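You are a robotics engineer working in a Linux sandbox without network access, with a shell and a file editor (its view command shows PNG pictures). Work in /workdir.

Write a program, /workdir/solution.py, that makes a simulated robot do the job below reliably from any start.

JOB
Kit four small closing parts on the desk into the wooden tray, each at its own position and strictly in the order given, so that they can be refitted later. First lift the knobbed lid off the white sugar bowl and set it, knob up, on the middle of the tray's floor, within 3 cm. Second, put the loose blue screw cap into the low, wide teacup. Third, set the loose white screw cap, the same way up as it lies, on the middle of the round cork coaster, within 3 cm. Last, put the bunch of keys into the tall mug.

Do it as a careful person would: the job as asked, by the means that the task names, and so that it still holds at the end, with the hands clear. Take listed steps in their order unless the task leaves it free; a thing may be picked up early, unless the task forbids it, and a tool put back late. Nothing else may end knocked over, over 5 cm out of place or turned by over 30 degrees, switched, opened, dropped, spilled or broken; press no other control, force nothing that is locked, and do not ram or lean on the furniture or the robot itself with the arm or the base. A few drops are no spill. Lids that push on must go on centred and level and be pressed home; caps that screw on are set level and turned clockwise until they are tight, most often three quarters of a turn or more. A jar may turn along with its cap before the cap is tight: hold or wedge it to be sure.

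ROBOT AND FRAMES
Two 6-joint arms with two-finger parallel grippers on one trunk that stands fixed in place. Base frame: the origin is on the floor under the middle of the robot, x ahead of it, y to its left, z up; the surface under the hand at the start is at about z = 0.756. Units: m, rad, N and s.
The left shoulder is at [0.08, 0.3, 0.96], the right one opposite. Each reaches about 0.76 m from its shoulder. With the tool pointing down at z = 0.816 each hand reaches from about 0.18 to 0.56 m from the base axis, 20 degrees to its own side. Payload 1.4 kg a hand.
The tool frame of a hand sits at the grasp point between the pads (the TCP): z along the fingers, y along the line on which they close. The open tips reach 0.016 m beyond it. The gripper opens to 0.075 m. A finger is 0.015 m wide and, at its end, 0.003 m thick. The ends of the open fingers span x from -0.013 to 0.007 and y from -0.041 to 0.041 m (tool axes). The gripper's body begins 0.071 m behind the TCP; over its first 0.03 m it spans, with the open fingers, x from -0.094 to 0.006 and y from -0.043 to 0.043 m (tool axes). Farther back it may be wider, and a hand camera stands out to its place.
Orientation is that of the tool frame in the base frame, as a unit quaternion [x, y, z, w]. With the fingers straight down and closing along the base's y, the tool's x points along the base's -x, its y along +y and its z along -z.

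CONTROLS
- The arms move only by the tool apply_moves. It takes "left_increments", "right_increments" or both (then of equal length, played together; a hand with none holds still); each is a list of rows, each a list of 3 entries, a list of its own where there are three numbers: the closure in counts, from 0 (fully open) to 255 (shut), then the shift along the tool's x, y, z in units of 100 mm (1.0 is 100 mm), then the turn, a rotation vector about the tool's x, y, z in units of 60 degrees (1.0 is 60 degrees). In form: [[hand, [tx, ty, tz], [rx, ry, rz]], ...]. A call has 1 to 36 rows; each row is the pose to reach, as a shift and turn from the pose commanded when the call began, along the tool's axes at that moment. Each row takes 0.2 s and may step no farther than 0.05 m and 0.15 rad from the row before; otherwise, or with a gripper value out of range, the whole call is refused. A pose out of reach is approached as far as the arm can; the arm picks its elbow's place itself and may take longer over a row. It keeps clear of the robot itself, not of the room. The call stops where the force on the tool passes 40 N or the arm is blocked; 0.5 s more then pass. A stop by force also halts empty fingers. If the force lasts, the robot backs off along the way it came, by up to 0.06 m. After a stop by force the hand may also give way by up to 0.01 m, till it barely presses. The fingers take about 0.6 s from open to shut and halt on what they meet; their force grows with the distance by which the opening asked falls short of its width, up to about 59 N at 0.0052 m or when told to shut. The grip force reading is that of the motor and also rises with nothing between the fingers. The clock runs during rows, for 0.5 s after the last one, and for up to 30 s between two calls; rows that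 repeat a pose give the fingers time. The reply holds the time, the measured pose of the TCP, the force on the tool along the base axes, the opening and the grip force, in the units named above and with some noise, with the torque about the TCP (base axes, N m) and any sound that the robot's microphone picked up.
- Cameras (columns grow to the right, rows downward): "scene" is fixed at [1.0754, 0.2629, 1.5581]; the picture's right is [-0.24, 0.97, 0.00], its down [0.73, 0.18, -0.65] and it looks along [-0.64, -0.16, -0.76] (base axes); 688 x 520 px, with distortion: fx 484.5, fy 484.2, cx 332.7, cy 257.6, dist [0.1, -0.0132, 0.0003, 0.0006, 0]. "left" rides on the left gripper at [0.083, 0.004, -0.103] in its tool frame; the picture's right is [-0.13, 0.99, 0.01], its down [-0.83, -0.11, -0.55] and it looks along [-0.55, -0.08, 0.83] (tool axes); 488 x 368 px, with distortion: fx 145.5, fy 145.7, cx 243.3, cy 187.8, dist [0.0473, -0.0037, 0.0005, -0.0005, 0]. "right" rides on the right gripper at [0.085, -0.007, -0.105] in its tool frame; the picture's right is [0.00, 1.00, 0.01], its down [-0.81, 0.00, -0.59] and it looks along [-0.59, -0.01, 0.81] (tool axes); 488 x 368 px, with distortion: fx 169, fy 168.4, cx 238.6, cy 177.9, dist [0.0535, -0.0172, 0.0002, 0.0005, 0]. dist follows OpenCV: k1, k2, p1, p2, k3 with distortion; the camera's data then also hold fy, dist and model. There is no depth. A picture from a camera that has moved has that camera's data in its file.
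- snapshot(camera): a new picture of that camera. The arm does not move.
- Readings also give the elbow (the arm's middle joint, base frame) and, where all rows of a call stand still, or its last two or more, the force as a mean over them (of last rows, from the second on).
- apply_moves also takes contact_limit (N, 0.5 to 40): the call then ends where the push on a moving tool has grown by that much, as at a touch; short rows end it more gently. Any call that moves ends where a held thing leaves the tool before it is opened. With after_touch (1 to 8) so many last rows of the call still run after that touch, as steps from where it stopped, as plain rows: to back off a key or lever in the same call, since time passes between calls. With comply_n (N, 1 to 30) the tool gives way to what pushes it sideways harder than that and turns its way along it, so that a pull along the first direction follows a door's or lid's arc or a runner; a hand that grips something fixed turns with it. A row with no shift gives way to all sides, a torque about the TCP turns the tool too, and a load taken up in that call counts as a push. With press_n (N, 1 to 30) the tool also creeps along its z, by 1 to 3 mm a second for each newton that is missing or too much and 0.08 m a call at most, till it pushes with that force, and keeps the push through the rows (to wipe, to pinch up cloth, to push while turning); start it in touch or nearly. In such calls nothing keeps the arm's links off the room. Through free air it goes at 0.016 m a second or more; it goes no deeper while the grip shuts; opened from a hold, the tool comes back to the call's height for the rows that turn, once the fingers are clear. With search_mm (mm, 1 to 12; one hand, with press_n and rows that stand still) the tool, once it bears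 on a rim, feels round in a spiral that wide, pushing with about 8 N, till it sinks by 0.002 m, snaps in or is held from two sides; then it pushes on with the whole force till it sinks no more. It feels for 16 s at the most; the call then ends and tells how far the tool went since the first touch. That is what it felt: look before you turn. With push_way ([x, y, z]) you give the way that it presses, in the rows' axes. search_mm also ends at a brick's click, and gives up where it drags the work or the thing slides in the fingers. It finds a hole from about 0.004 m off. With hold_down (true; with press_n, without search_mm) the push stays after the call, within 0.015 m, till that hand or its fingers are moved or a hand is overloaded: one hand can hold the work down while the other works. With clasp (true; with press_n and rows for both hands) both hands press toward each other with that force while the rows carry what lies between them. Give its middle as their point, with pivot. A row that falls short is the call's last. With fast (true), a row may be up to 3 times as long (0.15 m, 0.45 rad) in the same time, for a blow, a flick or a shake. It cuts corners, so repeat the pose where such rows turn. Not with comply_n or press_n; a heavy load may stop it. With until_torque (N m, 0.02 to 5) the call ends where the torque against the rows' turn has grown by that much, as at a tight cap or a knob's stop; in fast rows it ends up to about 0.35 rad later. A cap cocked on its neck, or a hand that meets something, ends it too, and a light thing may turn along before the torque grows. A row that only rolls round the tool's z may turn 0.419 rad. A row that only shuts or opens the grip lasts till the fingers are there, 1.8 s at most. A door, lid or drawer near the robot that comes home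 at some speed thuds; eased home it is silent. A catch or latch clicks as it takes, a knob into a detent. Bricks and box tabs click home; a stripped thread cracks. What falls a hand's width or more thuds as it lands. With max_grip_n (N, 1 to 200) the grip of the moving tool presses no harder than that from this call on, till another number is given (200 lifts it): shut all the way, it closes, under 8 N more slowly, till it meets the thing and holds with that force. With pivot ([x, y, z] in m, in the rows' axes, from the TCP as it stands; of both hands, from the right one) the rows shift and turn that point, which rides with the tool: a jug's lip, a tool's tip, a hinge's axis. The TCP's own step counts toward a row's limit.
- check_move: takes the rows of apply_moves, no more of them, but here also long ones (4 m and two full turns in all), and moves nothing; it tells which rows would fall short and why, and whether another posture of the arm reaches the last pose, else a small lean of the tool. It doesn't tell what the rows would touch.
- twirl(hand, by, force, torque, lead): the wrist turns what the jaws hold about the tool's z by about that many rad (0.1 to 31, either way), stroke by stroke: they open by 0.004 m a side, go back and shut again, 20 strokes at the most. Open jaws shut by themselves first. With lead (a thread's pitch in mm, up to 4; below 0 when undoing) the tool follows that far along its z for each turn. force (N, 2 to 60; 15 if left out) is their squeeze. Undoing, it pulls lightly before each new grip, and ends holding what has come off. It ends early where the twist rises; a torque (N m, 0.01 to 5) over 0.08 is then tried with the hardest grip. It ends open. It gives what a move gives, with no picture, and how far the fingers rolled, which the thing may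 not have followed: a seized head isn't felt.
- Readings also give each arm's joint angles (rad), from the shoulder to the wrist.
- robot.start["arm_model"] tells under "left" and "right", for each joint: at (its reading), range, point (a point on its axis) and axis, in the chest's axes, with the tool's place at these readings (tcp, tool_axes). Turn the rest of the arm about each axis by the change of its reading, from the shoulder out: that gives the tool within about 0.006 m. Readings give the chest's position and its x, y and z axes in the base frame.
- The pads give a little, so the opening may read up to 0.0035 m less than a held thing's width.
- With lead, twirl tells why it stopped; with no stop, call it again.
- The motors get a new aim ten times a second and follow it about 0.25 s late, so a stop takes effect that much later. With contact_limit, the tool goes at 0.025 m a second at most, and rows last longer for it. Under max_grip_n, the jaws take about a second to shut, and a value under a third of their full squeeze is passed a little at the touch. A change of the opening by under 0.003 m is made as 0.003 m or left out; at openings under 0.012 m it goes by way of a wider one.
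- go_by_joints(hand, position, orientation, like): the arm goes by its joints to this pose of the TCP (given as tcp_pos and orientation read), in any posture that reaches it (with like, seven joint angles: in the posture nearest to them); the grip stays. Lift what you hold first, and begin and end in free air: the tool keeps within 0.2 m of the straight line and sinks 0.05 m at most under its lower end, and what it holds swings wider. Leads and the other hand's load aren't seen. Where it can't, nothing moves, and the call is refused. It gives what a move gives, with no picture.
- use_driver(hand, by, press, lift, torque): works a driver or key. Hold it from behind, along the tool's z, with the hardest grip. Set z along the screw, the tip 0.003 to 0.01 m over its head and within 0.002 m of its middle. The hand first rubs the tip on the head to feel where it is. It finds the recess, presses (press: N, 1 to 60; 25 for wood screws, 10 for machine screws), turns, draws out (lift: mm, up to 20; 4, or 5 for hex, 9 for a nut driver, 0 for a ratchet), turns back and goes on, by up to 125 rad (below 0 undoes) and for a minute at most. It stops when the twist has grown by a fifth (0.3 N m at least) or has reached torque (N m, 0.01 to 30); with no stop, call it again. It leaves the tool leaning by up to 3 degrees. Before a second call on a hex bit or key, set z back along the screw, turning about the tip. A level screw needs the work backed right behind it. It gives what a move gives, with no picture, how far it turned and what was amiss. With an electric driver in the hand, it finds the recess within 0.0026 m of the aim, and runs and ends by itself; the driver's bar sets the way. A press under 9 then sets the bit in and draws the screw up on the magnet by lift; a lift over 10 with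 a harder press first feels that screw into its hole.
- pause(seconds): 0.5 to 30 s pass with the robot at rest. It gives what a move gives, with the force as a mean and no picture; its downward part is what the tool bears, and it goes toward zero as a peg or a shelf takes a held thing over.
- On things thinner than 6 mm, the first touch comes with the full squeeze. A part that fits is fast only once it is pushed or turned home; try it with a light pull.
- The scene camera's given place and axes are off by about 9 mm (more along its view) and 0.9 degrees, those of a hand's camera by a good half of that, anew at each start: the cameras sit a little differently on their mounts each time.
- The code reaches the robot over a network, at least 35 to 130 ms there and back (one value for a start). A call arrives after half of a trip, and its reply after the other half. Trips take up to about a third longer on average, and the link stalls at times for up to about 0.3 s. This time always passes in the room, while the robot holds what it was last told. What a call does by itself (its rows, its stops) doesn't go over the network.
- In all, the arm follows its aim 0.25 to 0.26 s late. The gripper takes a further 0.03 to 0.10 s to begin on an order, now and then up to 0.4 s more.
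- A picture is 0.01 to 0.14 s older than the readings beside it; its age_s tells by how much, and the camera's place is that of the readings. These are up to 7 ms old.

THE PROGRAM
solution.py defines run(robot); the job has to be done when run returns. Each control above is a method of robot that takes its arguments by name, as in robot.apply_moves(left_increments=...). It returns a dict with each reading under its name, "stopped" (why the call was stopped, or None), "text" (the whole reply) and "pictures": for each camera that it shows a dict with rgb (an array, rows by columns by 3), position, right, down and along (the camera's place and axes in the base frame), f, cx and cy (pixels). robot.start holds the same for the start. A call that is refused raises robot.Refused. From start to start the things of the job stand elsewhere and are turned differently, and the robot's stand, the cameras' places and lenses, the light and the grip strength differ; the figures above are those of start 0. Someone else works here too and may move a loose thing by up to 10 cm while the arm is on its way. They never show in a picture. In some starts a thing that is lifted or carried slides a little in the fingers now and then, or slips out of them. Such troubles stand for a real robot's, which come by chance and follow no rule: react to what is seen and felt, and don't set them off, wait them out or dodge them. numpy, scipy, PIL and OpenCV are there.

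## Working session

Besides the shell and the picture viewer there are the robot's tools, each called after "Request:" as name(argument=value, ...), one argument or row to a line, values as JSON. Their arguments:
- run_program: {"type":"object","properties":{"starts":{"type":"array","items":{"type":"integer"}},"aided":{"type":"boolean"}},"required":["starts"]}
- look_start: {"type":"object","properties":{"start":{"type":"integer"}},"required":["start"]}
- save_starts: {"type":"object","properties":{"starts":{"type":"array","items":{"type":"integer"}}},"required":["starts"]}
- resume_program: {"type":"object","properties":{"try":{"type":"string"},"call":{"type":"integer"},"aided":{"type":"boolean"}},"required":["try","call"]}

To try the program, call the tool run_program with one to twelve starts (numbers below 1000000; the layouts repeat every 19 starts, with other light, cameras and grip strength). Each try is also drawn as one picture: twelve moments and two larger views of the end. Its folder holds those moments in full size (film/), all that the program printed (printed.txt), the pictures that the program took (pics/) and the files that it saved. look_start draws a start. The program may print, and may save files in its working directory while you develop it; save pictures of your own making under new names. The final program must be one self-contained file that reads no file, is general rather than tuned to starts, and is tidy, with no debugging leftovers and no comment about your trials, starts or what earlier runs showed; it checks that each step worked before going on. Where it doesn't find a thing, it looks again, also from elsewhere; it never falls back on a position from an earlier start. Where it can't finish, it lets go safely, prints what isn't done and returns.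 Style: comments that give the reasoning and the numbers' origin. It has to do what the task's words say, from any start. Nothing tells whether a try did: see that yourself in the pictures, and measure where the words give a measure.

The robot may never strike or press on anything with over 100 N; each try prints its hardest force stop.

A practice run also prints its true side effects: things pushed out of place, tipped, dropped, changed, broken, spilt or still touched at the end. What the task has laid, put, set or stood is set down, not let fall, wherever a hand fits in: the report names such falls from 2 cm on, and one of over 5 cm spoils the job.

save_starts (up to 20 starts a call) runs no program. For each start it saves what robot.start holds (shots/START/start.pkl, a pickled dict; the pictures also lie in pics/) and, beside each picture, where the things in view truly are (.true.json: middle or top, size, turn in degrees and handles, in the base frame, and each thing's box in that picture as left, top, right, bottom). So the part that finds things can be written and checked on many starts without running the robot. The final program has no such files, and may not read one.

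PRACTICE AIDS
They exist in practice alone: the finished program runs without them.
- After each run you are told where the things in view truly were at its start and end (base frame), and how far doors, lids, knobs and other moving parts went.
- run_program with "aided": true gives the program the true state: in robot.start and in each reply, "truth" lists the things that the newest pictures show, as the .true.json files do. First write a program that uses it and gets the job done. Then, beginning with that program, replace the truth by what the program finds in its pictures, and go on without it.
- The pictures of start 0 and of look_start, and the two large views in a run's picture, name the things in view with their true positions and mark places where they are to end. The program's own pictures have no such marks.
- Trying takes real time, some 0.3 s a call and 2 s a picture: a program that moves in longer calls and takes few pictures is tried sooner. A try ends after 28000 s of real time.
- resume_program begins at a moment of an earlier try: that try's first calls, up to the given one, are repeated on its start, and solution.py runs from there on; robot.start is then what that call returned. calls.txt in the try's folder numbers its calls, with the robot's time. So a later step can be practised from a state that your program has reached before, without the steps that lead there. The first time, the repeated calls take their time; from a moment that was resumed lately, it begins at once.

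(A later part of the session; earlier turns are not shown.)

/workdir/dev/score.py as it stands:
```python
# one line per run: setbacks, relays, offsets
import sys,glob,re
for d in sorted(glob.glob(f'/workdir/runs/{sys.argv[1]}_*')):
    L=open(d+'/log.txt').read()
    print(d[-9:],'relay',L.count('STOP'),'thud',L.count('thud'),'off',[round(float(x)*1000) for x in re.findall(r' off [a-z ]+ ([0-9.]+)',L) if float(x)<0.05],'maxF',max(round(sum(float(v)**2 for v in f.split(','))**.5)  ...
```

Request:
run_program(
  starts=[44,54,55,56,59,60,63,78],
  aided=true,
)

```text
start 44: the program ran to its end; ended at 267 s after 194 calls; force stops 0; side effects: none; picture: runs/016_start44/film.png
truly, at the start (base frame, m): sugar bowl lid middle [0.368, -0.048, 0.84], turned 104.0 degrees; wooden tray middle [0.607, 0.042, 0.795], turned -49.0 degrees; bottle cap middle [0.539, -0.205, 0.771], turned -144.0 degrees; teacup middle [0.676, -0.085, 0.804], turned -139.0 degrees; bottle cap middle [0.31, 0.065, 0.771], turned -134.0 degrees; coaster middle [0.462, 0.101, 0.776], turned -139.0 degrees; bunch of keys middle [0.48, -0.158, 0.767], turned 171.0 degrees; mug middle [0.561, 0.174, 0.821], turned -139.0 degrees; teaspoon middle [0.424, 0.326, 0.771], turned -134.0 degrees; blue cleaning cloth middle [0.327, 0.414, 0.775], its own corners [[0.339, 0.511, 0.767], [0.33, 0.507, 0.773], [0.311, 0.513, 0.774], [0.341, 0.508, 0.782]], 29% lying open; sugar bowl middle [0.368, -0.048, 0.797], turned -139.0 degrees; kettle middle [0.532, 0.552, 0.878], turned 131.0 degrees; kettle lid middle [0.55, 0.531, 0.979], turned to -0.0 degrees (shut 0.0, open 82.0); kettle base middle [0.553, 0.529, 0.776], turned 131.0 degrees; desk left drawer middle [0.205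, 0.352, 0.662], slid to 0.0 (shut 0.0, open 0.35); sponge middle [0.17, 0.505, 0.78]
truly, at the end (base frame, m): sugar bowl lid middle [0.608, 0.044, 0.791], turned 149.0 degrees; wooden tray middle [0.607, 0.042, 0.795], turned -49.0 degrees; bottle cap middle [0.689, -0.076, 0.787], turned -141.0 degrees; teacup middle [0.675, -0.085, 0.804], turned -139.0 degrees; bottle cap middle [0.46, 0.104, 0.786], turned -141.0 degrees; coaster middle [0.462, 0.101, 0.776], turned -139.0 degrees; bunch of keys middle [0.575, 0.19, 0.812], turned 43.0 degrees; mug middle [0.561, 0.174, 0.821], turned -139.0 degrees; blue cleaning cloth middle [0.327, 0.414, 0.775], its own corners [[0.339, 0.511, 0.767], [0.33, 0.507, 0.773], [0.311, 0.513, 0.774], [0.341, 0.508, 0.782]], 29% lying open; teaspoon middle [0.424, 0.326, 0.771], turned -134.0 degrees; sponge middle [0.17, 0.505, 0.78]; sugar bowl middle [0.366, -0.047, 0.797], turned -139.0 degrees; kettle lid middle [0.55, 0.531, 0.979], turned to -0.0 degrees (shut 0.0, open 82.0); desk left drawer middle [0.205, 0.352, 0.662], slid to 0.0 (shut 0.0, open 0.35); spray bottle trigger middle [0.157, 0.657, 0.989], turned to -0.0 degrees (shut 0.0, open 20.0); kettle middle [0.532, 0.552, 0.878], turned 131.0 degrees
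truly, parts that move: kettle lid turns from 0 (shut) to 82 (open) degrees: -0 at the start, -0 to -0 on the way, -0 at the end; desk left drawer slides from 0 (shut) to 350 (open) mm: 0 at the start, 0 to 0 on the way, 0 at the end; spray bottle trigger turns from 0 (shut) to 20 (open) degrees: -0 at the start, -0 to -0 on the way, -0 at the end
All four parts are kitted.

start 54: the program ran to its end; ended at 243 s after 182 calls; force stops 0; side effects: none; picture: runs/016_start54/film.png
truly, at the start (base frame, m): sugar bowl lid middle [0.503, 0.211, 0.827], turned -97.0 degrees; wooden tray middle [0.597, -0.009, 0.782], turned -133.0 degrees; bottle cap middle [0.337, 0.026, 0.758], turned 139.0 degrees; teacup middle [0.478, -0.09, 0.791], turned 137.0 degrees; bottle cap middle [0.584, 0.316, 0.758], turned 134.0 degrees; coaster middle [0.642, 0.141, 0.763], turned 137.0 degrees; bunch of keys middle [0.389, 0.143, 0.754], turned -58.0 degrees; mug middle [0.724, 0.05, 0.807], turned 137.0 degrees; crumpled tissue middle [0.424, -0.228, 0.764]; used glass middle [0.49, -0.344, 0.801], turned 120.0 degrees; sugar bowl middle [0.503, 0.211, 0.783], turned 125.0 degrees; crumpled tissue middle [0.401, -0.426, 0.762]; leftover water bottle middle [0.559, -0.462, 0.857], turned -124.0 degrees; bottle cap middle [0.559, -0.462, 0.96], turned -124.0 degrees; crumpled tissue middle [0.223, -0.456, 0.762]; empty water bottle middle [0.483, -0.556, 0.857], turned 118.0 degrees
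truly, at the end (base frame, m): sugar bowl lid middle [0.598, -0.012, 0.778], turned -114.0 degrees; wooden tray middle [0.597, -0.009, 0.782], turned -133.0 degrees; teacup middle [0.478, -0.09, 0.791], turned 135.0 degrees; bottle cap middle [0.643, 0.141, 0.773], turned 155.0 degrees; coaster middle [0.642, 0.14, 0.763], turned 137.0 degrees; bunch of keys middle [0.742, 0.037, 0.8], turned -43.0 degrees; mug middle [0.724, 0.05, 0.807], turned 137.0 degrees; crumpled tissue middle [0.424, -0.228, 0.764]; crumpled tissue middle [0.223, -0.456, 0.762]; crumpled tissue middle [0.401, -0.426, 0.762]; used glass middle [0.49, -0.344, 0.801], turned 120.0 degrees; bottle cap middle [0.559, -0.462, 0.96], turned -124.0 degrees; sugar bowl middle [0.502, 0.212, 0.783], turned 125.0 degrees; leftover water bottle middle [0.559, -0.462, 0.857], turned -124.0 degrees; empty water bottle middle [0.483, -0.556, 0.857], turned 118.0 degrees; crumpled tissue middle [0.252, -0.643, 0.762]
truly, parts that move: desk left drawer slides from 0 (shut) to 350 (open) mm: 0 at the start, 0 to 0 on the way, 0 at the end; kettle lid turns from 0 (shut) to 82 (open) degrees: -0 at the start, -0 to -0 on the way, -0 at the end
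All four parts are kitted.

start 55: the program ran to its end; ended at 225 s after 169 calls; force stops 0; side effects: none; picture: runs/016_start55/film.png
truly, at the start (base frame, m): sugar bowl lid middle [0.47, 0.268, 0.841], turned 17.0 degrees; wooden tray middle [0.591, 0.032, 0.796], turned -129.0 degrees; bottle cap middle [0.32, 0.053, 0.772], turned 140.0 degrees; teacup middle [0.478, -0.056, 0.805], turned 141.0 degrees; bottle cap middle [0.549, 0.348, 0.772], turned 142.0 degrees; coaster middle [0.626, 0.184, 0.777], turned 141.0 degrees; bunch of keys middle [0.369, 0.128, 0.768], turned -69.0 degrees; mug middle [0.714, 0.099, 0.821], turned 141.0 degrees; sugar bowl middle [0.47, 0.268, 0.797], turned 159.0 degrees; crumpled tissue middle [0.424, -0.398, 0.776]; crumpled tissue middle [0.434, -0.198, 0.778]; used glass middle [0.53, -0.313, 0.815], turned -168.0 degrees; leftover water bottle middle [0.578, -0.417, 0.871], turned -125.0 degrees; crumpled tissue middle [0.249, -0.439, 0.776]; bottle cap middle [0.578, -0.417, 0.974], turned -125.0 degrees; empty water bottle middle [0.533, -0.502, 0.871], turned 158.0 degrees
truly, at the end (base frame, m): sugar bowl lid middle [0.592, 0.032, 0.792], turned -3.0 degrees; wooden tray middle [0.591, 0.032, 0.796], turned -129.0 degrees; bottle cap middle [0.486, -0.065, 0.788], turned 115.0 degrees; teacup middle [0.478, -0.056, 0.805], turned 141.0 degrees; bottle cap middle [0.628, 0.181, 0.787], turned 176.0 degrees; coaster middle [0.625, 0.184, 0.777], turned 141.0 degrees; bunch of keys middle [0.733, 0.088, 0.814], turned -40.0 degrees; mug middle [0.714, 0.099, 0.821], turned 141.0 degrees; crumpled tissue middle [0.249, -0.439, 0.776]; sugar bowl middle [0.468, 0.268, 0.797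], turned 159.0 degrees; crumpled tissue middle [0.434, -0.198, 0.778]; crumpled tissue middle [0.424, -0.398, 0.776]; bottle cap middle [0.578, -0.417, 0.974], turned -125.0 degrees; used glass middle [0.53, -0.313, 0.815], turned -168.0 degrees; leftover water bottle middle [0.578, -0.417, 0.871], turned -125.0 degrees; empty water bottle middle [0.533, -0.502, 0.871], turned 158.0 degrees
truly, parts that move: desk left drawer slides from 0 (shut) to 350 (open) mm: 0 at the start, 0 to 0 on the way, 0 at the end; kettle lid turns from 0 (shut) to 82 (open) degrees: -0 at the start, -0 to -0 on the way, -0 at the end
All four parts are kitted.

start 56: the program ran to its end; ended at 252 s after 183 calls; force stops 0; side effects: none; picture: runs/016_start56/film.png
truly, at the start (base frame, m): sugar bowl lid middle [0.466, 0.236, 0.84], turned -60.0 degrees; wooden tray middle [0.572, 0.003, 0.795], turned -135.0 degrees; bottle cap middle [0.3, 0.062, 0.771], turned 129.0 degrees; teacup middle [0.45, -0.073, 0.804], turned 135.0 degrees; bottle cap middle [0.57, 0.303, 0.771], turned 132.0 degrees; coaster middle [0.622, 0.151, 0.776], turned 135.0 degrees; bunch of keys middle [0.395, 0.13, 0.768], turned 155.0 degrees; mug middle [0.701, 0.058, 0.821], turned 135.0 degrees; used glass middle [0.468, -0.322, 0.814], turned 87.0 degrees; sugar bowl middle [0.466, 0.236, 0.797], turned 121.0 degrees; crumpled tissue middle [0.392, -0.21, 0.777]; crumpled tissue middle [0.362, -0.407, 0.775]; leftover water bottle middle [0.499, -0.453, 0.871], turned -120.0 degrees; bottle cap middle [0.499, -0.453, 0.974], turned -120.0 degrees; crumpled tissue middle [0.183, -0.431, 0.775]; empty drink can middle [0.634, -0.476, 0.822], turned -167.0 degrees
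truly, at the end (base frame, m): sugar bowl lid middle [0.575, 0.002, 0.791], turned -84.0 degrees; wooden tray middle [0.572, 0.003, 0.795], turned -135.0 degrees; bottle cap middle [0.459, -0.084, 0.787], turned 79.0 degrees; teacup middle [0.452, -0.074, 0.804], turned 131.0 degrees; bottle cap middle [0.622, 0.151, 0.786], turned 133.0 degrees; coaster middle [0.622, 0.151, 0.776], turned 135.0 degrees; bunch of keys middle [0.717, 0.045, 0.812], turned -39.0 degrees; mug middle [0.701, 0.058, 0.821], turned 135.0 degrees; bottle cap middle [0.499, -0.453, 0.974], turned -120.0 degrees; crumpled tissue middle [0.392, -0.21, 0.777]; crumpled tissue middle [0.362, -0.407, 0.775]; used glass middle [0.468, -0.322, 0.814], turned 87.0 degrees; crumpled tissue middle [0.183, -0.431, 0.775]; sugar bowl middle [0.465, 0.237, 0.797], turned 120.0 degrees; leftover water bottle middle [0.499, -0.453, 0.871], turned -120.0 degrees; empty water bottle middle [0.45, -0.602, 0.871], turned 177.0 degrees
All four parts are kitted.

start 59: the program ran to its end; ended at 266 s after 199 calls; force stops 0; side effects: none; picture: runs/016_start59/film.png
truly, at the start (base frame, m): sugar bowl lid middle [0.49, 0.083, 0.834], turned 1.0 degrees; wooden tray middle [0.706, -0.019, 0.789], turned -91.0 degrees; bottle cap middle [0.49, -0.156, 0.765], turned 174.0 degrees; teacup middle [0.672, -0.159, 0.798], turned 179.0 degrees; bottle cap middle [0.495, 0.211, 0.765], turned 178.0 degrees; coaster middle [0.638, 0.122, 0.77], turned 179.0 degrees; bunch of keys middle [0.491, -0.031, 0.762], turned 8.0 degrees; mug middle [0.76, 0.11, 0.815], turned 179.0 degrees; sugar bowl middle [0.49, 0.083, 0.791], turned 173.0 degrees; crumpled tissue middle [0.726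, -0.297, 0.771]; teaspoon middle [0.756, 0.26, 0.765], turned 168.0 degrees; desk left drawer middle [0.615, 0.481, 0.656], slid to 0.0 (shut 0.0, open 0.35); blue cleaning cloth middle [0.747, 0.445, 0.77], its own corners [[0.821, 0.509, 0.761], [0.812, 0.512, 0.767], [0.802, 0.529, 0.768], [0.821, 0.506, 0.776]], 29% lying open; sponge middle [0.715, 0.596, 0.774]
truly, at the end (base frame, m): sugar bowl lid middle [0.688, -0.028, 0.785], turned -41.0 degrees; wooden tray middle [0.706, -0.019, 0.789], turned -91.0 degrees; bottle cap middle [0.687, -0.157, 0.781], turned 171.0 degrees; teacup middle [0.672, -0.159, 0.798], turned 179.0 degrees; bottle cap middle [0.635, 0.121, 0.78], turned 171.0 degrees; coaster middle [0.638, 0.122, 0.77], turned 179.0 degrees; bunch of keys middle [0.775, 0.107, 0.798], turned 0.0 degrees; mug middle [0.76, 0.11, 0.815], turned 179.0 degrees; sugar bowl middle [0.486, 0.081, 0.791], turned 175.0 degrees
truly, parts that move: desk left drawer slides from 0 (shut) to 350 (open) mm: 0 at the start, 0 to 0 on the way, 0 at the end; kettle lid turns from 0 (shut) to 82 (open) degrees: -0 at the start, -0 to -0 on the way, -0 at the end
All four parts are kitted.

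start 60: the program ran to its end; ended at 209 s after 159 calls; force stops 0; side effects: none; picture: runs/016_start60/film.png
truly, at the start (base frame, m): sugar bowl lid middle [0.41, -0.036, 0.844], turned 164.0 degrees; wooden tray middle [0.637, 0.033, 0.799], turned -50.0 degrees; bottle cap middle [0.559, -0.215, 0.775], turned -136.0 degrees; teacup middle [0.704, -0.094, 0.808], turned -140.0 degrees; bottle cap middle [0.338, 0.066, 0.775], turned -141.0 degrees; coaster middle [0.493, 0.094, 0.78], turned -140.0 degrees; bunch of keys middle [0.469, -0.138, 0.771], turned 70.0 degrees; mug middle [0.592, 0.166, 0.825], turned -140.0 degrees; teaspoon middle [0.422, 0.293, 0.775], turned -122.0 degrees; blue cleaning cloth middle [0.362, 0.409, 0.779], its own corners [[0.375, 0.505, 0.771], [0.366, 0.502, 0.777], [0.347, 0.508, 0.778], [0.377, 0.503, 0.786]], 29% lying open; desk left drawer middle [0.238, 0.348, 0.666], slid to 0.0 (shut 0.0, open 0.35); sponge middle [0.238, 0.507, 0.784]; sugar bowl middle [0.41, -0.036, 0.801], turned -152.0 degrees; kettle middle [0.569, 0.545, 0.882], turned 130.0 degrees; kettle lid middle [0.586, 0.523, 0.983], turned to -0.0 degrees (shut 0.0, open 82.0); kettle base middle [0.589, 0.521, 0.78], turned 130.0 degrees
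truly, at the end (base frame, m): sugar bowl lid middle [0.639, 0.026, 0.795], turned -164.0 degrees; wooden tray middle [0.637, 0.033, 0.799], turned -50.0 degrees; bottle cap middle [0.711, -0.09, 0.791], turned -133.0 degrees; teacup middle [0.704, -0.094, 0.808], turned -140.0 degrees; bottle cap middle [0.49, 0.095, 0.79], turned -147.0 degrees; coaster middle [0.493, 0.094, 0.78], turned -140.0 degrees; bunch of keys middle [0.606, 0.181, 0.816], turned 44.0 degrees; mug middle [0.592, 0.166, 0.825], turned -140.0 degrees; blue cleaning cloth middle [0.362, 0.409, 0.779], its own corners [[0.375, 0.505, 0.771], [0.366, 0.502, 0.777], [0.347, 0.508, 0.778], [0.377, 0.503, 0.786]], 29% lying open; teaspoon middle [0.422, 0.293, 0.775], turned -122.0 degrees; sponge middle [0.238, 0.507, 0.784]; spray bottle middle [0.157, 0.586, 0.903], turned -102.0 degrees; desk left drawer middle [0.238, 0.348, 0.666], slid to 0.0 (shut 0.0, open 0.35); sugar bowl middle [0.409, -0.035, 0.801], turned -151.0 degrees; kettle lid middle [0.586, 0.523, 0.983], turned to -0.0 degrees (shut 0.0, open 82.0); kettle middle [0.569, 0.545, 0.882], turned 130.0 degrees
truly, parts that move: desk left drawer slides from 0 (shut) to 350 (open) mm: 0 at the start, 0 to 0 on the way, 0 at the end; kettle lid turns from 0 (shut) to 82 (open) degrees: -0 at the start, -0 to -0 on the way, -0 at the end; spray bottle trigger turns from 0 (shut) to 20 (open) degrees: -0 at the start, -0 to -0 on the way, -0 at the end; table lamp switch slides from 0 (shut) to 2 (open) mm: -0 at the start, -0 to -0 on the way, -0 at the end
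All four parts are kitted.

start 63: the program ran to its end; ended at 263 s after 186 calls; force stops 0; side effects: none; picture: runs/016_start63/film.png
truly, at the start (base frame, m): sugar bowl lid middle [0.368, -0.048, 0.84], turned 104.0 degrees; wooden tray middle [0.607, 0.042, 0.795], turned -49.0 degrees; bottle cap middle [0.539, -0.205, 0.771], turned -144.0 degrees; teacup middle [0.676, -0.085, 0.804], turned -139.0 degrees; bottle cap middle [0.31, 0.065, 0.771], turned -134.0 degrees; coaster middle [0.462, 0.101, 0.776], turned -139.0 degrees; bunch of keys middle [0.48, -0.158, 0.767], turned 171.0 degrees; mug middle [0.561, 0.174, 0.821], turned -139.0 degrees; teaspoon middle [0.424, 0.326, 0.771], turned -134.0 degrees; blue cleaning cloth middle [0.327, 0.414, 0.775], its own corners [[0.339, 0.511, 0.767], [0.33, 0.507, 0.773], [0.311, 0.513, 0.774], [0.341, 0.508, 0.782]], 29% lying open; sugar bowl middle [0.368, -0.048, 0.797], turned -139.0 degrees; kettle middle [0.532, 0.552, 0.878], turned 131.0 degrees; desk left drawer middle [0.205, 0.352, 0.662], slid to 0.0 (shut 0.0, open 0.35); kettle base middle [0.553, 0.529, 0.776], turned 131.0 degrees; sponge middle [0.17, 0.505, 0.78]
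truly, at the end (base frame, m): sugar bowl lid middle [0.608, 0.042, 0.791], turned 149.0 degrees; wooden tray middle [0.607, 0.042, 0.795], turned -49.0 degrees; bottle cap middle [0.688, -0.073, 0.787], turned -127.0 degrees; teacup middle [0.676, -0.084, 0.804], turned -135.0 degrees; bottle cap middle [0.457, 0.103, 0.786], turned -142.0 degrees; coaster middle [0.462, 0.101, 0.776], turned -139.0 degrees; bunch of keys middle [0.574, 0.188, 0.812], turned 38.0 degrees; mug middle [0.561, 0.174, 0.821], turned -139.0 degrees; blue cleaning cloth middle [0.327, 0.414, 0.775], its own corners [[0.339, 0.511, 0.767], [0.33, 0.507, 0.773], [0.311, 0.513, 0.774], [0.341, 0.508, 0.782]], 29% lying open; teaspoon middle [0.424, 0.326, 0.771], turned -134.0 degrees; sponge middle [0.17, 0.505, 0.78]; sugar bowl middle [0.367, -0.047, 0.797], turned -139.0 degrees; desk left drawer middle [0.205, 0.352, 0.662], slid to 0.0 (shut 0.0, open 0.35); kettle middle [0.532, 0.552, 0.878], turned 131.0 degrees; kettle base middle [0.553, 0.529, 0.776], turned 131.0 degrees
truly, parts that move: desk left drawer slides from 0 (shut) to 350 (open) mm: 0 at the start, 0 to 0 on the way, 0 at the end; kettle lid turns from 0 (shut) to 82 (open) degrees: -0 at the start, -0 to -0 on the way, -0 at the end
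All four parts are kitted.

start 78: the program ran to its end; ended at 262 s after 197 calls; force stops 0; side effects: none; picture: runs/016_start78/film.png
truly, at the start (base frame, m): sugar bowl lid middle [0.49, 0.083, 0.834], turned 1.0 degrees; wooden tray middle [0.706, -0.019, 0.789], turned -91.0 degrees; bottle cap middle [0.49, -0.156, 0.765], turned 174.0 degrees; teacup middle [0.672, -0.159, 0.798], turned 179.0 degrees; bottle cap middle [0.495, 0.211, 0.765], turned 178.0 degrees; coaster middle [0.638, 0.122, 0.77], turned 179.0 degrees; bunch of keys middle [0.491, -0.031, 0.762], turned 8.0 degrees; mug middle [0.76, 0.11, 0.815], turned 179.0 degrees; sugar bowl middle [0.49, 0.083, 0.791], turned 173.0 degrees; crumpled tissue middle [0.726, -0.297, 0.771]; teaspoon middle [0.756, 0.26, 0.765], turned 168.0 degrees; desk left drawer middle [0.615, 0.481, 0.656], slid to 0.0 (shut 0.0, open 0.35); blue cleaning cloth middle [0.747, 0.445, 0.77], its own corners [[0.821, 0.509, 0.761], [0.812, 0.512, 0.767], [0.802, 0.529, 0.768], [0.821, 0.506, 0.776]], 29% lying open; sponge middle [0.715, 0.596, 0.774]
truly, at the end (base frame, m): sugar bowl lid middle [0.688, -0.011, 0.785], turned -50.0 degrees; wooden tray middle [0.706, -0.019, 0.789], turned -91.0 degrees; bottle cap middle [0.688, -0.159, 0.781], turned 166.0 degrees; teacup middle [0.673, -0.159, 0.798], turned 177.0 degrees; bottle cap middle [0.639, 0.12, 0.78], turned 169.0 degrees; coaster middle [0.638, 0.122, 0.77], turned 179.0 degrees; bunch of keys middle [0.782, 0.107, 0.798], turned 158.0 degrees; mug middle [0.76, 0.11, 0.815], turned 179.0 degrees; sugar bowl middle [0.486, 0.081, 0.791], turned 175.0 degrees
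truly, parts that move: desk left drawer slides from 0 (shut) to 350 (open) mm: 0 at the start, 0 to 0 on the way, 0 at the end; kettle lid turns from 0 (shut) to 82 (open) degrees: -0 at the start, -0 to -0 on the way, -0 at the end
All four parts are kitted.
```

```bash
cd /workdir && python3 dev/score.py 016; cat runs/016_*/printed.txt | sort | uniq -c; cat src/p1_geometry.py src/p2_shapes.py
```

```text
6_start44 relay 1 thud 0 off [2, 6, 2, 4] maxF 17 rel [('l', '0.14'), ('b', '2.97'), ('w', '0.15'), ('k', '0.68')]  316 
6_start54 relay 0 thud 0 off [3, 1, 3, 0] maxF 15 rel [('l', '0.11'), ('b', '0.82'), ('w', '0.34'), ('k', '0.48')]  283 
6_start55 relay 0 thud 0 off [1, 2, 1, 4] maxF 14 rel [('l', '0.13'), ('b', '0.77'), ('w', '0.17'), ('k', '0.49')]  280 
6_start56 relay 1 thud 0 off [3, 2, 3, 2] maxF 14 rel [('l', '0.11'), ('b', '0.48'), ('w', '0.16'), ('k', '0.48')]  309 
6_start59 relay 1 thud 0 off [21, 3, 21, 3] maxF 17 rel [('l', '1.91'), ('b', '1.84'), ('w', '0.17'), ('k', '1.17')]  303 
6_start60 relay 0 thud 0 off [8, 5, 8, 5] maxF 17 rel [('l', '0.27'), ('b', '3.73'), ('w', '0.21'), ('k', '0.46')]  249 
6_start63 relay 1 thud 0 off [1, 7, 1, 7] maxF 17 rel [('l', '0.13'), ('b', '3.29'), ('w', '0.18'), ('k', '0.54')]  316 
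6_start78 relay 1 thud 0 off [20, 3, 20, 1] maxF 19 rel [('l', '2.44'), ('b', '1.65'), ('w', '0.16'), ('k', '1.17')]  298 
      8 All four parts are kitted.
"""Kit the sugar bowl's lid, two screw caps and a bunch of keys into the wooden tray.

Seeing:   outlines of the tray and the crockery are fitted to the edges in every picture. One
          Kalman filter holds the things' places together with the errors of the scene camera
          and of the arms' readings, so each picture also tells where the hand truly is.
Planning: the goals lie near the end of the arms' reach, so the tool has to lean. Grips and
          releases are chosen from many leans against a height map of all that was seen.
Doing:    look, grip, check the grip, look again, set down, and check by sight; a part that was
          moved, missed or lost is searched for and taken again.

Units are m, rad and N unless a name says otherwise. Poses are 4 x 4 matrices in the base frame.
"""
import contextlib
import copy
import functools
import itertools
from collections import namedtuple

import cv2
import numpy as np
from numpy.linalg import inv, norm
from scipy.spatial.transform import Rotation

# ------------------------------------------------------------------------------------ geometry

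X, Y, Z = np.eye(3)


def unit(v):
    return v / np.maximum(norm(v, axis=-1, keepdims=True), 1e-12)


def rotation(vector):
    return Rotation.from_rotvec(vector).as_matrix()


def rotation_vector(matrix):
    return Rotation.from_matrix(matrix).as_rotvec()


def about(axis, angle):
    return rotation(np.multiply.outer(angle, axis))


def pose(axes, place):
    result = np.zeros(np.broadcast_shapes(np.shape(axes)[:-2], np.shape(place)[:-1]) + (4, 4))
    result[..., :3, :3], result[..., :3, 3], result[..., 3, 3] = axes, place, 1
    return result


def shifted(frame, shift):
    return pose(frame[..., :3, :3], frame[..., :3, 3] + shift)


def nudged(frame, change):
    """The pose turned about its own origin by change[:3] and shifted by change[3:]."""
    return pose(rotation(change[..., :3]) @ frame[..., :3, :3], frame[..., :3, 3] + change[..., 3:])


def difference(a, b):
    """The change that nudges pose b onto pose a."""
    turn = rotation_vector(a[..., :3, :3] @ np.swapaxes(b[..., :3, :3], -1, -2))
    return np.concatenate([turn, a[..., :3, 3] - b[..., :3, 3]], -1)


def apply(frame, points):
    """Points taken from a frame (or from each of a stack of frames) into its parent."""
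    place = frame[:3, 3] if frame.ndim == 2 else frame[:, None, :3, 3]
    return np.asarray(points) @ np.swapaxes(frame[..., :3, :3], -1, -2) + place


def combinations(*values):
    return [v.ravel() for v in np.meshgrid(*values, indexing="ij")]


def circle(radius, height, count):
    angle = np.arange(count) * 2 * np.pi / count
    return np.c_[radius * np.cos(angle), radius * np.sin(angle), np.full(count, height)]


def disc(radius_cells):
    return cv2.getStructuringElement(cv2.MORPH_ELLIPSE, (2 * radius_cells + 1,) * 2)


def sample(image, where, how=cv2.INTER_LINEAR):
    """The image's values at a two-dimensional array of (column, row) places."""
    return cv2.remap(image, where.astype(np.float32), None, how, borderMode=cv2.BORDER_REPLICATE)


# ------------------------------------------------------------------------------------ the arms

# Link sizes as robot.start["arm_model"] gives them. Angles here have the right arm's signs for
# both arms, and the fifth is counted from the straight wrist.
SIDES = ("left", "right")
ARM_AXIS = {"left": np.array([0.06, 0.3, 0.96]), "right": np.array([0.06, -0.3, 0.96])}
SHOULDER, UPPER_ARM, FOREARM, WRIST_LINK = 0.02, 0.264, 0.2523, 0.074
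STRAIGHT_ELBOW = 0.2402
WRIST_TO_TCP = np.array([0.0442, 0, 0.166])
LEAST_BEND = 0.15   # the elbow is kept this far from straight
LONGEST = np.sqrt(UPPER_ARM ** 2 + FOREARM ** 2 + 2 * UPPER_ARM * FOREARM * np.cos(LEAST_BEND))
JOINT_LOW = np.array([-1.6, -0.9, 0.0, -1.5, -1.4, -2.03])   # a little inside the given ranges
JOINT_HIGH = np.array([1.6, 2.0, 2.9, 1.5, 1.4, 2.03])


def arm_points(side, joints):
    """Shoulder, elbow, fourth joint and wrist centre."""
    q1, q2, q3, q4 = np.moveaxis(joints, -1, 0)[:4]
    outward = np.stack([np.cos(q1), np.sin(q1), np.zeros_like(q1)], -1)
    points = [ARM_AXIS[side] + SHOULDER * outward]
    for length, slope in ((UPPER_ARM, q2), (FOREARM, q2 + q3 - STRAIGHT_ELBOW),
                          (WRIST_LINK, q2 + q3 + q4)):
        slope = np.asarray(slope)[..., None]
        points.append(points[-1] + length * (np.sin(slope) * outward + np.cos(slope) * Z))
    return points


def tool_pose(side, joints):
    q1, q2, q3, q4, q5, q6 = np.moveaxis(joints, -1, 0)
    axes = about(Z, q1) @ about(Y, q2 + q3 + q4) @ about(X, q5) @ about(Z, q6)
    return pose(axes, arm_points(side, joints)[-1] + axes @ WRIST_TO_TCP)


def solve_arm(side, tool):
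    """Joint angles for tool poses, and the room (m) left to the nearest limit; below 0 if none."""
    axes = tool[..., :3, :3]
    wrist = tool[..., :3, 3] - axes @ WRIST_TO_TCP - ARM_AXIS[side]
    q1 = np.arctan2(wrist[..., 1], wrist[..., 0])
    local = about(Z, -q1) @ axes
    slope = np.arctan2(local[..., 0, 2], local[..., 2, 2]) % (2 * np.pi)
    q5 = -np.arcsin(np.clip(local[..., 1, 2], -1, 1))
    q6 = np.arctan2(local[..., 1, 0], local[..., 1, 1])
    out = norm(wrist[..., :2], axis=-1) - SHOULDER - WRIST_LINK * np.sin(slope)
    up = wrist[..., 2] - WRIST_LINK * np.cos(slope)
    span = np.hypot(out, up)
    bend = np.arccos(np.clip((np.minimum(span, LONGEST) ** 2 - UPPER_ARM ** 2 - FOREARM ** 2)
                             / (2 * UPPER_ARM * FOREARM), -1, 1))
    q2 = np.arctan2(out, up) - np.arctan2(FOREARM * np.sin(bend),
                                          UPPER_ARM + FOREARM * np.cos(bend))
    q3 = bend + STRAIGHT_ELBOW
    joints = np.stack([q1, q2, q3, slope - q2 - q3, q5, q6], -1)
    turn_left = np.minimum(joints - JOINT_LOW, JOINT_HIGH - joints).min(-1)
    room = np.minimum(LONGEST - span, 0.15 * turn_left)   # a radian counts as a hand's length
    return np.clip(joints, JOINT_LOW, JOINT_HIGH), room


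def sag(joints):
    """How far each joint gives under the arm's weight, unseen by its motor.

    The lever arms follow from the posture; the factors are measured with the hand cameras.
    """
    _, q2, q3, q4, q5, _ = np.moveaxis(joints, -1, 0)
    give = np.zeros_like(joints)
    give[..., 1] = 0.0059 * np.sin(q2) + 0.0035 * np.sin(q2 + q3 - STRAIGHT_ELBOW)
    give[..., 3] = 0.009 * np.sin(q2 + q3 + q4) - 0.003
    give[..., 4] = 0.011 * np.sin(q5) * np.cos(q2 + q3 + q4)
    return give


def heading_to(side, place):
    offset = np.asarray(place)[..., :2] - ARM_AXIS[side][:2]
    return np.arctan2(offset[..., 1], offset[..., 0])


def leaning(heading, lean, roll=0.0):
    """Tool axes that lean from straight down toward a heading; unrolled, the jaws close level."""
    return about(Z, heading) @ about(Y, np.pi - lean) @ about(Z, roll)


# The hand in tool axes: the given figures, filled in from pictures of the gripper. Of a finger,
# y counts outward from its pad.
FULL_GAP = 0.075
FINGER = np.array([[-0.072, 0.003, -0.058], [-0.011, 0.000, 0.016],
                   [-0.072, 0.020, -0.058], [-0.011, 0.003, 0.016],
                   [0.008, 0.003, -0.058], [0.0075, 0.000, 0.016],
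                   [0.008, 0.023, -0.058], [0.0075, 0.003, 0.016]])
FINGER_OUTER_EDGE = np.array([[7.9, 1.9, 11.0], [8.1, 6.2, -14.4], [8.4, 7.1, -17.9],
                              [8.4, 21.4, -52.1]]) / 1000
FINGER_INNER_EDGE = np.array([[-6.9, -0.1, 11.2], [-17.0, -0.2, -0.2],
                              [-34.8, 0.9, -20.5], [-45.9, 1.7, -32.4]]) / 1000


def block(low, high):
    return np.array(list(itertools.product(*zip(low, high))), float)


def gripper_blocks(gap):
    """Corners of the two fingers, their two slides, the body's plate and its motor."""
    half = [FINGER, block([-0.095, -0.02, -0.071], [0.008, 0.024, -0.058])]
    moving = [(part + gap / 2 * Y) * [1, sign, 1] for part in half for sign in (-1, 1)]
    return moving + [block([-0.09, -0.048, -0.092], [0.002, 0.048, -0.071]),
                     block([-0.075, -0.031, -0.16], [-0.013, 0.031, -0.092])]


def rear_blocks(mount):
    """Corners of the wrist, the camera's bracket and its housing, which lies behind the lens."""
    return [block([-0.089, -0.045, -0.24], [0.001, 0.045, -0.15]),
            block([-0.013, -0.006, -0.126], [0.085, 0.006, -0.114]),
            apply(mount, block([-0.018, -0.012, -0.032], [0.018, 0.012, -0.002]))]


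def fill(corners, spacing):
    """A lattice of points through a block, about that far apart."""
    points = corners.reshape(2, 2, 2, 3)
    for axis in range(3):
        low, high = np.take(points, 0, axis), np.take(points, 1, axis)
        count = int(norm(high - low, axis=-1).mean() / spacing) + 2
        points = np.linspace(low, high, count, axis=axis)
    return points.reshape(-1, 3)


def hand_points(gap, mount):
    """Points of the fingers and of the rest of the hand."""
    blocks = gripper_blocks(gap) + rear_blocks(mount)
    spacings = (0.009, 0.009, 0.02, 0.02, 0.025, 0.04, 0.05, 0.015, 0.015)
    parts = [fill(corners, spacing) for corners, spacing in zip(blocks, spacings)]
    return np.vstack(parts[:2]), np.vstack(parts[2:])


# ---------------------------------------------------------------------------------- the things
#
# Sizes are measured on the things; the filter scales each thing by the few percent that it
# differs. A thing's frame lies in the middle of its foot. An outline is a list of point sets on
# the edges that show from a given eye, each with the directions to its darker side: faces that
# look up are brighter than upright ones, and china is brighter than wood.

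TRAY_HALF = np.array([0.23, 0.155])
TRAY_WALL, TRAY_FLOOR, TRAY_SIDE, TRAY_END = 0.0104, 0.0088, 0.0445, 0.062
TRAY_END_SLOPE = (0.0786, 0.1444)   # between these offsets an end wall drops to the sides' height
LID_SEAT, KNOB_WIDTH = 0.058, 0.019
CAP_RADIUS, CAP_HEIGHT = 0.016, 0.014
COASTER_RADIUS, COASTER_HEIGHT = 0.05, 0.006
CUPS, CUP_FLOOR = ("teacup", "mug"), 0.007


def edge(points, tangent, dark, eye, rounding=0.0):
    across = unit(np.cross(tangent, points - eye))
    across *= np.sign((across * dark).sum(-1, keepdims=True))
    return points + rounding * across, across


def straight_edge(a, b, dark, eye, count):
    a, b = np.asarray(a, float), np.asarray(b, float)
    return edge(a + np.outer((np.arange(count) + 0.5) / count, b - a), b - a, dark, eye)


def round_edge(radius, height, eye, count, rounding=0.0, dark_outside=True):
    outward = circle(1, 0, count)
    return edge(circle(radius, height, count), np.cross(Z, outward),
                outward if dark_outside else -outward, eye, rounding)


def flanks(radius, height, flare, eye):
    """Where the eye's rays graze a turned surface; flare is its radius' growth with height."""
    cosine = (radius + flare * (eye[2] - height)) / max(norm(eye[:2]), 1e-6)
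    grazed = abs(cosine) < 1
    angle = np.arctan2(eye[1], eye[0]) + np.outer([1, -1], np.arccos(cosine[grazed])).ravel()
    radius, height, flare = (np.tile(v[grazed], 2) for v in (radius, height, flare))
    outward = np.c_[np.cos(angle), np.sin(angle)]
    return np.c_[outward * radius[:, None], height], unit(np.c_[outward, -flare])


def belly(radius, height, half_axes, angles, eye):
    """Flanks of a profile that is an arc of an ellipse, widest at that radius and height."""
    a, b = half_axes
    return flanks(radius - a + a * np.cos(angles), height + b * np.sin(angles),
                  -a / b * np.tan(angles), eye)


def tray_outline(eye):
    (length, width), (inner_length, inner_width) = TRAY_HALF, TRAY_HALF - TRAY_WALL
    near, far = TRAY_END_SLOPE
    crest = [(-far, TRAY_SIDE), (-near, TRAY_END), (near, TRAY_END), (far, TRAY_SIDE)]

    def side(y, z, reach, dark):
        return [straight_edge([-reach, y, z], [reach, y, z], dark * Y, eye, 36)]

    def end(x, dark):
        return [straight_edge([x, *a], [x, *b], dark * X, eye, count)
                for a, b, count in zip(crest, crest[1:], (6, 14, 6))]

    edges = []
    for s in (-1, 1):
        edges += side(s * width, TRAY_SIDE, length, s) + end(s * length, s)
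        if s * eye[1] < inner_width - 0.03:   # this wall's inner face shows
            edges += side(s * inner_width, TRAY_SIDE, inner_length, -s)
            edges += side(s * inner_width, TRAY_FLOOR, inner_length, s)
        if s * eye[0] < inner_length - 0.03:
            edges += end(s * inner_length, -s)
            edges.append(straight_edge([s * inner_length, -inner_width, TRAY_FLOOR],
                                       [s * inner_length, inner_width, TRAY_FLOOR], s * X, eye, 20))
    return edges


def cup_rim(name, eye):
    return [round_edge(*SHAPES[name].rim, eye, 36, 0.0019),
            round_edge(*SHAPES[name].rim, eye, 24, 0.0019, dark_outside=False)]


def teacup_outline(eye):
    return cup_rim("teacup", eye) + [
        belly(0.0429, 0.0533, (0.0342, 0.051), np.linspace(-0.8, 0, 8), eye)]


def mug_outline(eye):
    return cup_rim("mug", eye) + [
        flanks(np.linspace(0.0383, 0.0396, 12), np.linspace(0.015, 0.088, 12), np.zeros(12), eye)]


def bowl_outline(eye):
    return [belly(0.0442, 0.0356, (0.0264, 0.0314), np.linspace(-0.7, 0.6, 12), eye)]


def lid_outline(eye):
    return [round_edge(*SHAPES["lid"].rim, eye, 40, 0.0005)]


def cap_outline(eye):
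    return [round_edge(CAP_RADIUS, CAP_HEIGHT, eye, 28)]


def finger_outline(gap, eye):
    edges = []
    for sign in (-1, 1):
        outer, inner = ((line + gap / 2 * Y) * [1, sign, 1]
                        for line in (FINGER_OUTER_EDGE, FINGER_INNER_EDGE))
        edges += [straight_edge(a, b, -sign * Y, eye, count)
                  for a, b, count in zip(outer, outer[1:], (9, 2, 9))]
        edges += [straight_edge(a, b, sign * Y, eye, 6) for a, b in zip(inner, inner[1:])]
        edges.append(straight_edge(outer[0] - sign * 0.0012 * Y, outer[0] - sign * 0.0003 * Y,
                                   -Z, eye, 4))
    return edges


# rim: radius and height of the circle by which the thing is searched for.
# top: its height (second list) over the distance from its middle (first list), seen from above.
Shape = namedtuple("Shape", "outline rim top")
CAP = Shape(cap_outline, (CAP_RADIUS, CAP_HEIGHT), ([0, 0.0165], [CAP_HEIGHT] * 2))
SHAPES = {
    "tray": Shape(tray_outline, None, None),
    "mug": Shape(mug_outline, (0.0379, 0.0952),
                 ([0.030, 0.034, 0.035, 0.040], [CUP_FLOOR, 0.015, 0.096, 0.096])),
    "teacup": Shape(teacup_outline, (0.042, 0.0622),
                    ([0.019, 0.029, 0.036, 0.0385, 0.039, 0.044],
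                     [CUP_FLOOR, 0.018, 0.034, 0.053, 0.063, 0.063])),
    "bowl": Shape(bowl_outline, None, ([0.039, 0.045], [0.065, 0.045])),
    "lid": Shape(lid_outline, (0.0383, 0.010),
                 ([0.008, 0.009, 0.02, 0.039], [0.037, 0.021, 0.018, 0.010])),
    "blue cap": CAP,
    "white cap": CAP,
    "coaster": Shape(None, None, ([0, COASTER_RADIUS], [COASTER_HEIGHT] * 2)),
    "keys": Shape(None, None, ([0, 0.034], [0.007] * 2)),
}

# The keys lie fanned on their ring: x runs from the ring to the brass blade's tip (mm).
KEY_BLADES = {"steel": [[(5, 15.5), (24, 28)], [(5, -16.5), (24, -27)]],
              "brass": [[(10, 0.3), (31.5, 0.5)]]}
KEY_HEADS = {"blue": [(-19, -13), (-4, -24), (3, -12), (-13, -12), (-16, -5)],
             "steel": [(-12, -11), (7, -11), (7, 4), (-9, -5)],
             "dark": [(-19, 11), (-3, 21), (7, 6), (-9, -5)]}
KEY_RING = ((-21, -1.5), 12.5)
KEY_HULL = np.pad([(-34, -1.5), (-30, 8), (-17, 15), (-4, 21), (5, 24.5), (14, 28), (23, 32), (29, 27),
                   (36, 0.5), (29, -27), (23, -31.5), (14, -29), (5, -26.5), (-4, -24), (-17, -18),
                   (-30, -11)], ((0, 0), (0, 1))) / 1000
# How each material differs from wood: in blue over red, in green over red, and in brightness.
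KEY_LOOKS = {"steel": (0.4, 0.8, 1.0), "brass": (-0.1, 0.5, 1.0),
             "blue": (1.2, 1.3, 0.5), "dark": (0.35, 0.8, 0.1)}


def thing_pose(belief, name):
    """A thing's frame, scaled to its size, from its x, y, height over the desk, yaw and size."""
    x, y, rise, yaw, size = belief[name]
    return pose(size * about(Z, yaw), [x, y, belief["desk"][0] + rise])


def tray_coordinates(belief, places):
    """Places (x, y) along and across the tray, from its middle."""
    x, y, _, yaw, size = belief["tray"]
    return (np.asarray(places)[..., :2] - [x, y]) @ about(Z, yaw)[:2, :2] / size


def beyond_tray(belief, places):
    """How far places lie outside the tray's outline; below 0 inside it."""
    return (abs(tray_coordinates(belief, places)) - TRAY_HALF).max(-1)


def floor_rise(belief, places):
    """The height over the desk of the surface at these places: desk, tray floor or coaster."""
    rise = TRAY_FLOOR * (beyond_tray(belief, places) < 0)
    if "coaster" in belief.found:
        on_cork = norm(np.asarray(places)[..., :2] - belief["coaster"][:2], axis=-1) < COASTER_RADIUS
        rise = rise + COASTER_HEIGHT * on_cork
    return rise


class Grid:
    """A square of cells on the desk; columns run along x and rows along y."""

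    def __init__(self, middle, half_width, cell):
        count = round(half_width / cell)
        steps = np.arange(-count, count + 1) * cell
        self.cell = cell
        self.places = np.dstack(np.meshgrid(middle[0] + steps, middle[1] + steps))

    def cells(self, places):
        return (places[..., :2] - self.places[0, 0]) / self.cell

    def around(self, middle, radius):
        low, high = (np.maximum(self.cells(middle[:2] + r), 0).astype(int) for r in (-radius, radius))
        return np.s_[low[1]:high[1] + 2, low[0]:high[0] + 2]

    def at_height(self, height):
        return np.dstack([self.places, np.broadcast_to(height, self.places.shape[:2])])


class Relief:
    """A height map of the desk and the things found on it, for sight lines and clearance."""

    def __init__(self, belief, without=(), cell=0.002):
        self.desk = belief["desk"][0]
        self.grid = Grid((0.5, 0), 0.62, cell)   # all that the hands can reach
        self.height = np.full(self.grid.places.shape[:2], self.desk, np.float32)
        self.owner = np.full(self.height.shape, -1, np.float32)
        for number, name in enumerate(SHAPES):
            if name in belief.found and name not in without:
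                patch, top = self._top(belief, name)
                top = np.where(top > 0, self.desk + belief[name][2] + belief[name][4] * top, 0)
                self.owner[patch][top > self.height[patch]] = number
                self.height[patch] = np.maximum(self.height[patch], top)

    def _top(self, belief, name):
        if name == "tray":
            patch = self.grid.around(belief[name], 0.3)
            along, across = np.moveaxis(abs(tray_coordinates(belief, self.grid.places[patch])), -1, 0)
            top = np.where(across > TRAY_HALF[1] - TRAY_WALL, TRAY_SIDE, TRAY_FLOOR)
            top = np.where(along > TRAY_HALF[0] - TRAY_WALL,
                           np.interp(across, TRAY_END_SLOPE, [TRAY_END, TRAY_SIDE]), top)
            return patch, top * (along < TRAY_HALF[0]) * (across < TRAY_HALF[1])
        patch = self.grid.around(belief[name], 0.06)
        radius = norm(self.grid.places[patch] - belief[name][:2], axis=-1) / belief[name][4]
        return patch, np.interp(radius, *SHAPES[name].top, right=0)

    def hides(self, points, eye, name=None):
        """Which points (a 2-D array of them) the eye can't see.

        The map knows no overhangs, so a round thing isn't counted as hiding its own outline.
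        """
        height = self.height
        if name not in (None, "tray"):
            height = np.where(self.owner == list(SHAPES).index(name), np.float32(0), height)
        rays = unit(eye - points).astype(np.float32)
        cells, level = self.grid.cells(points).astype(np.float32), points[..., 2] + 0.001
        hidden = np.zeros(points.shape[:2], bool)
        for step in np.arange(0.005, 0.25, 0.005, dtype=np.float32):
            under = sample(height, cells + rays[..., :2] * (step / self.grid.cell), cv2.INTER_NEAREST)
            hidden |= under > level + step * rays[..., 2]
        return hidden
```

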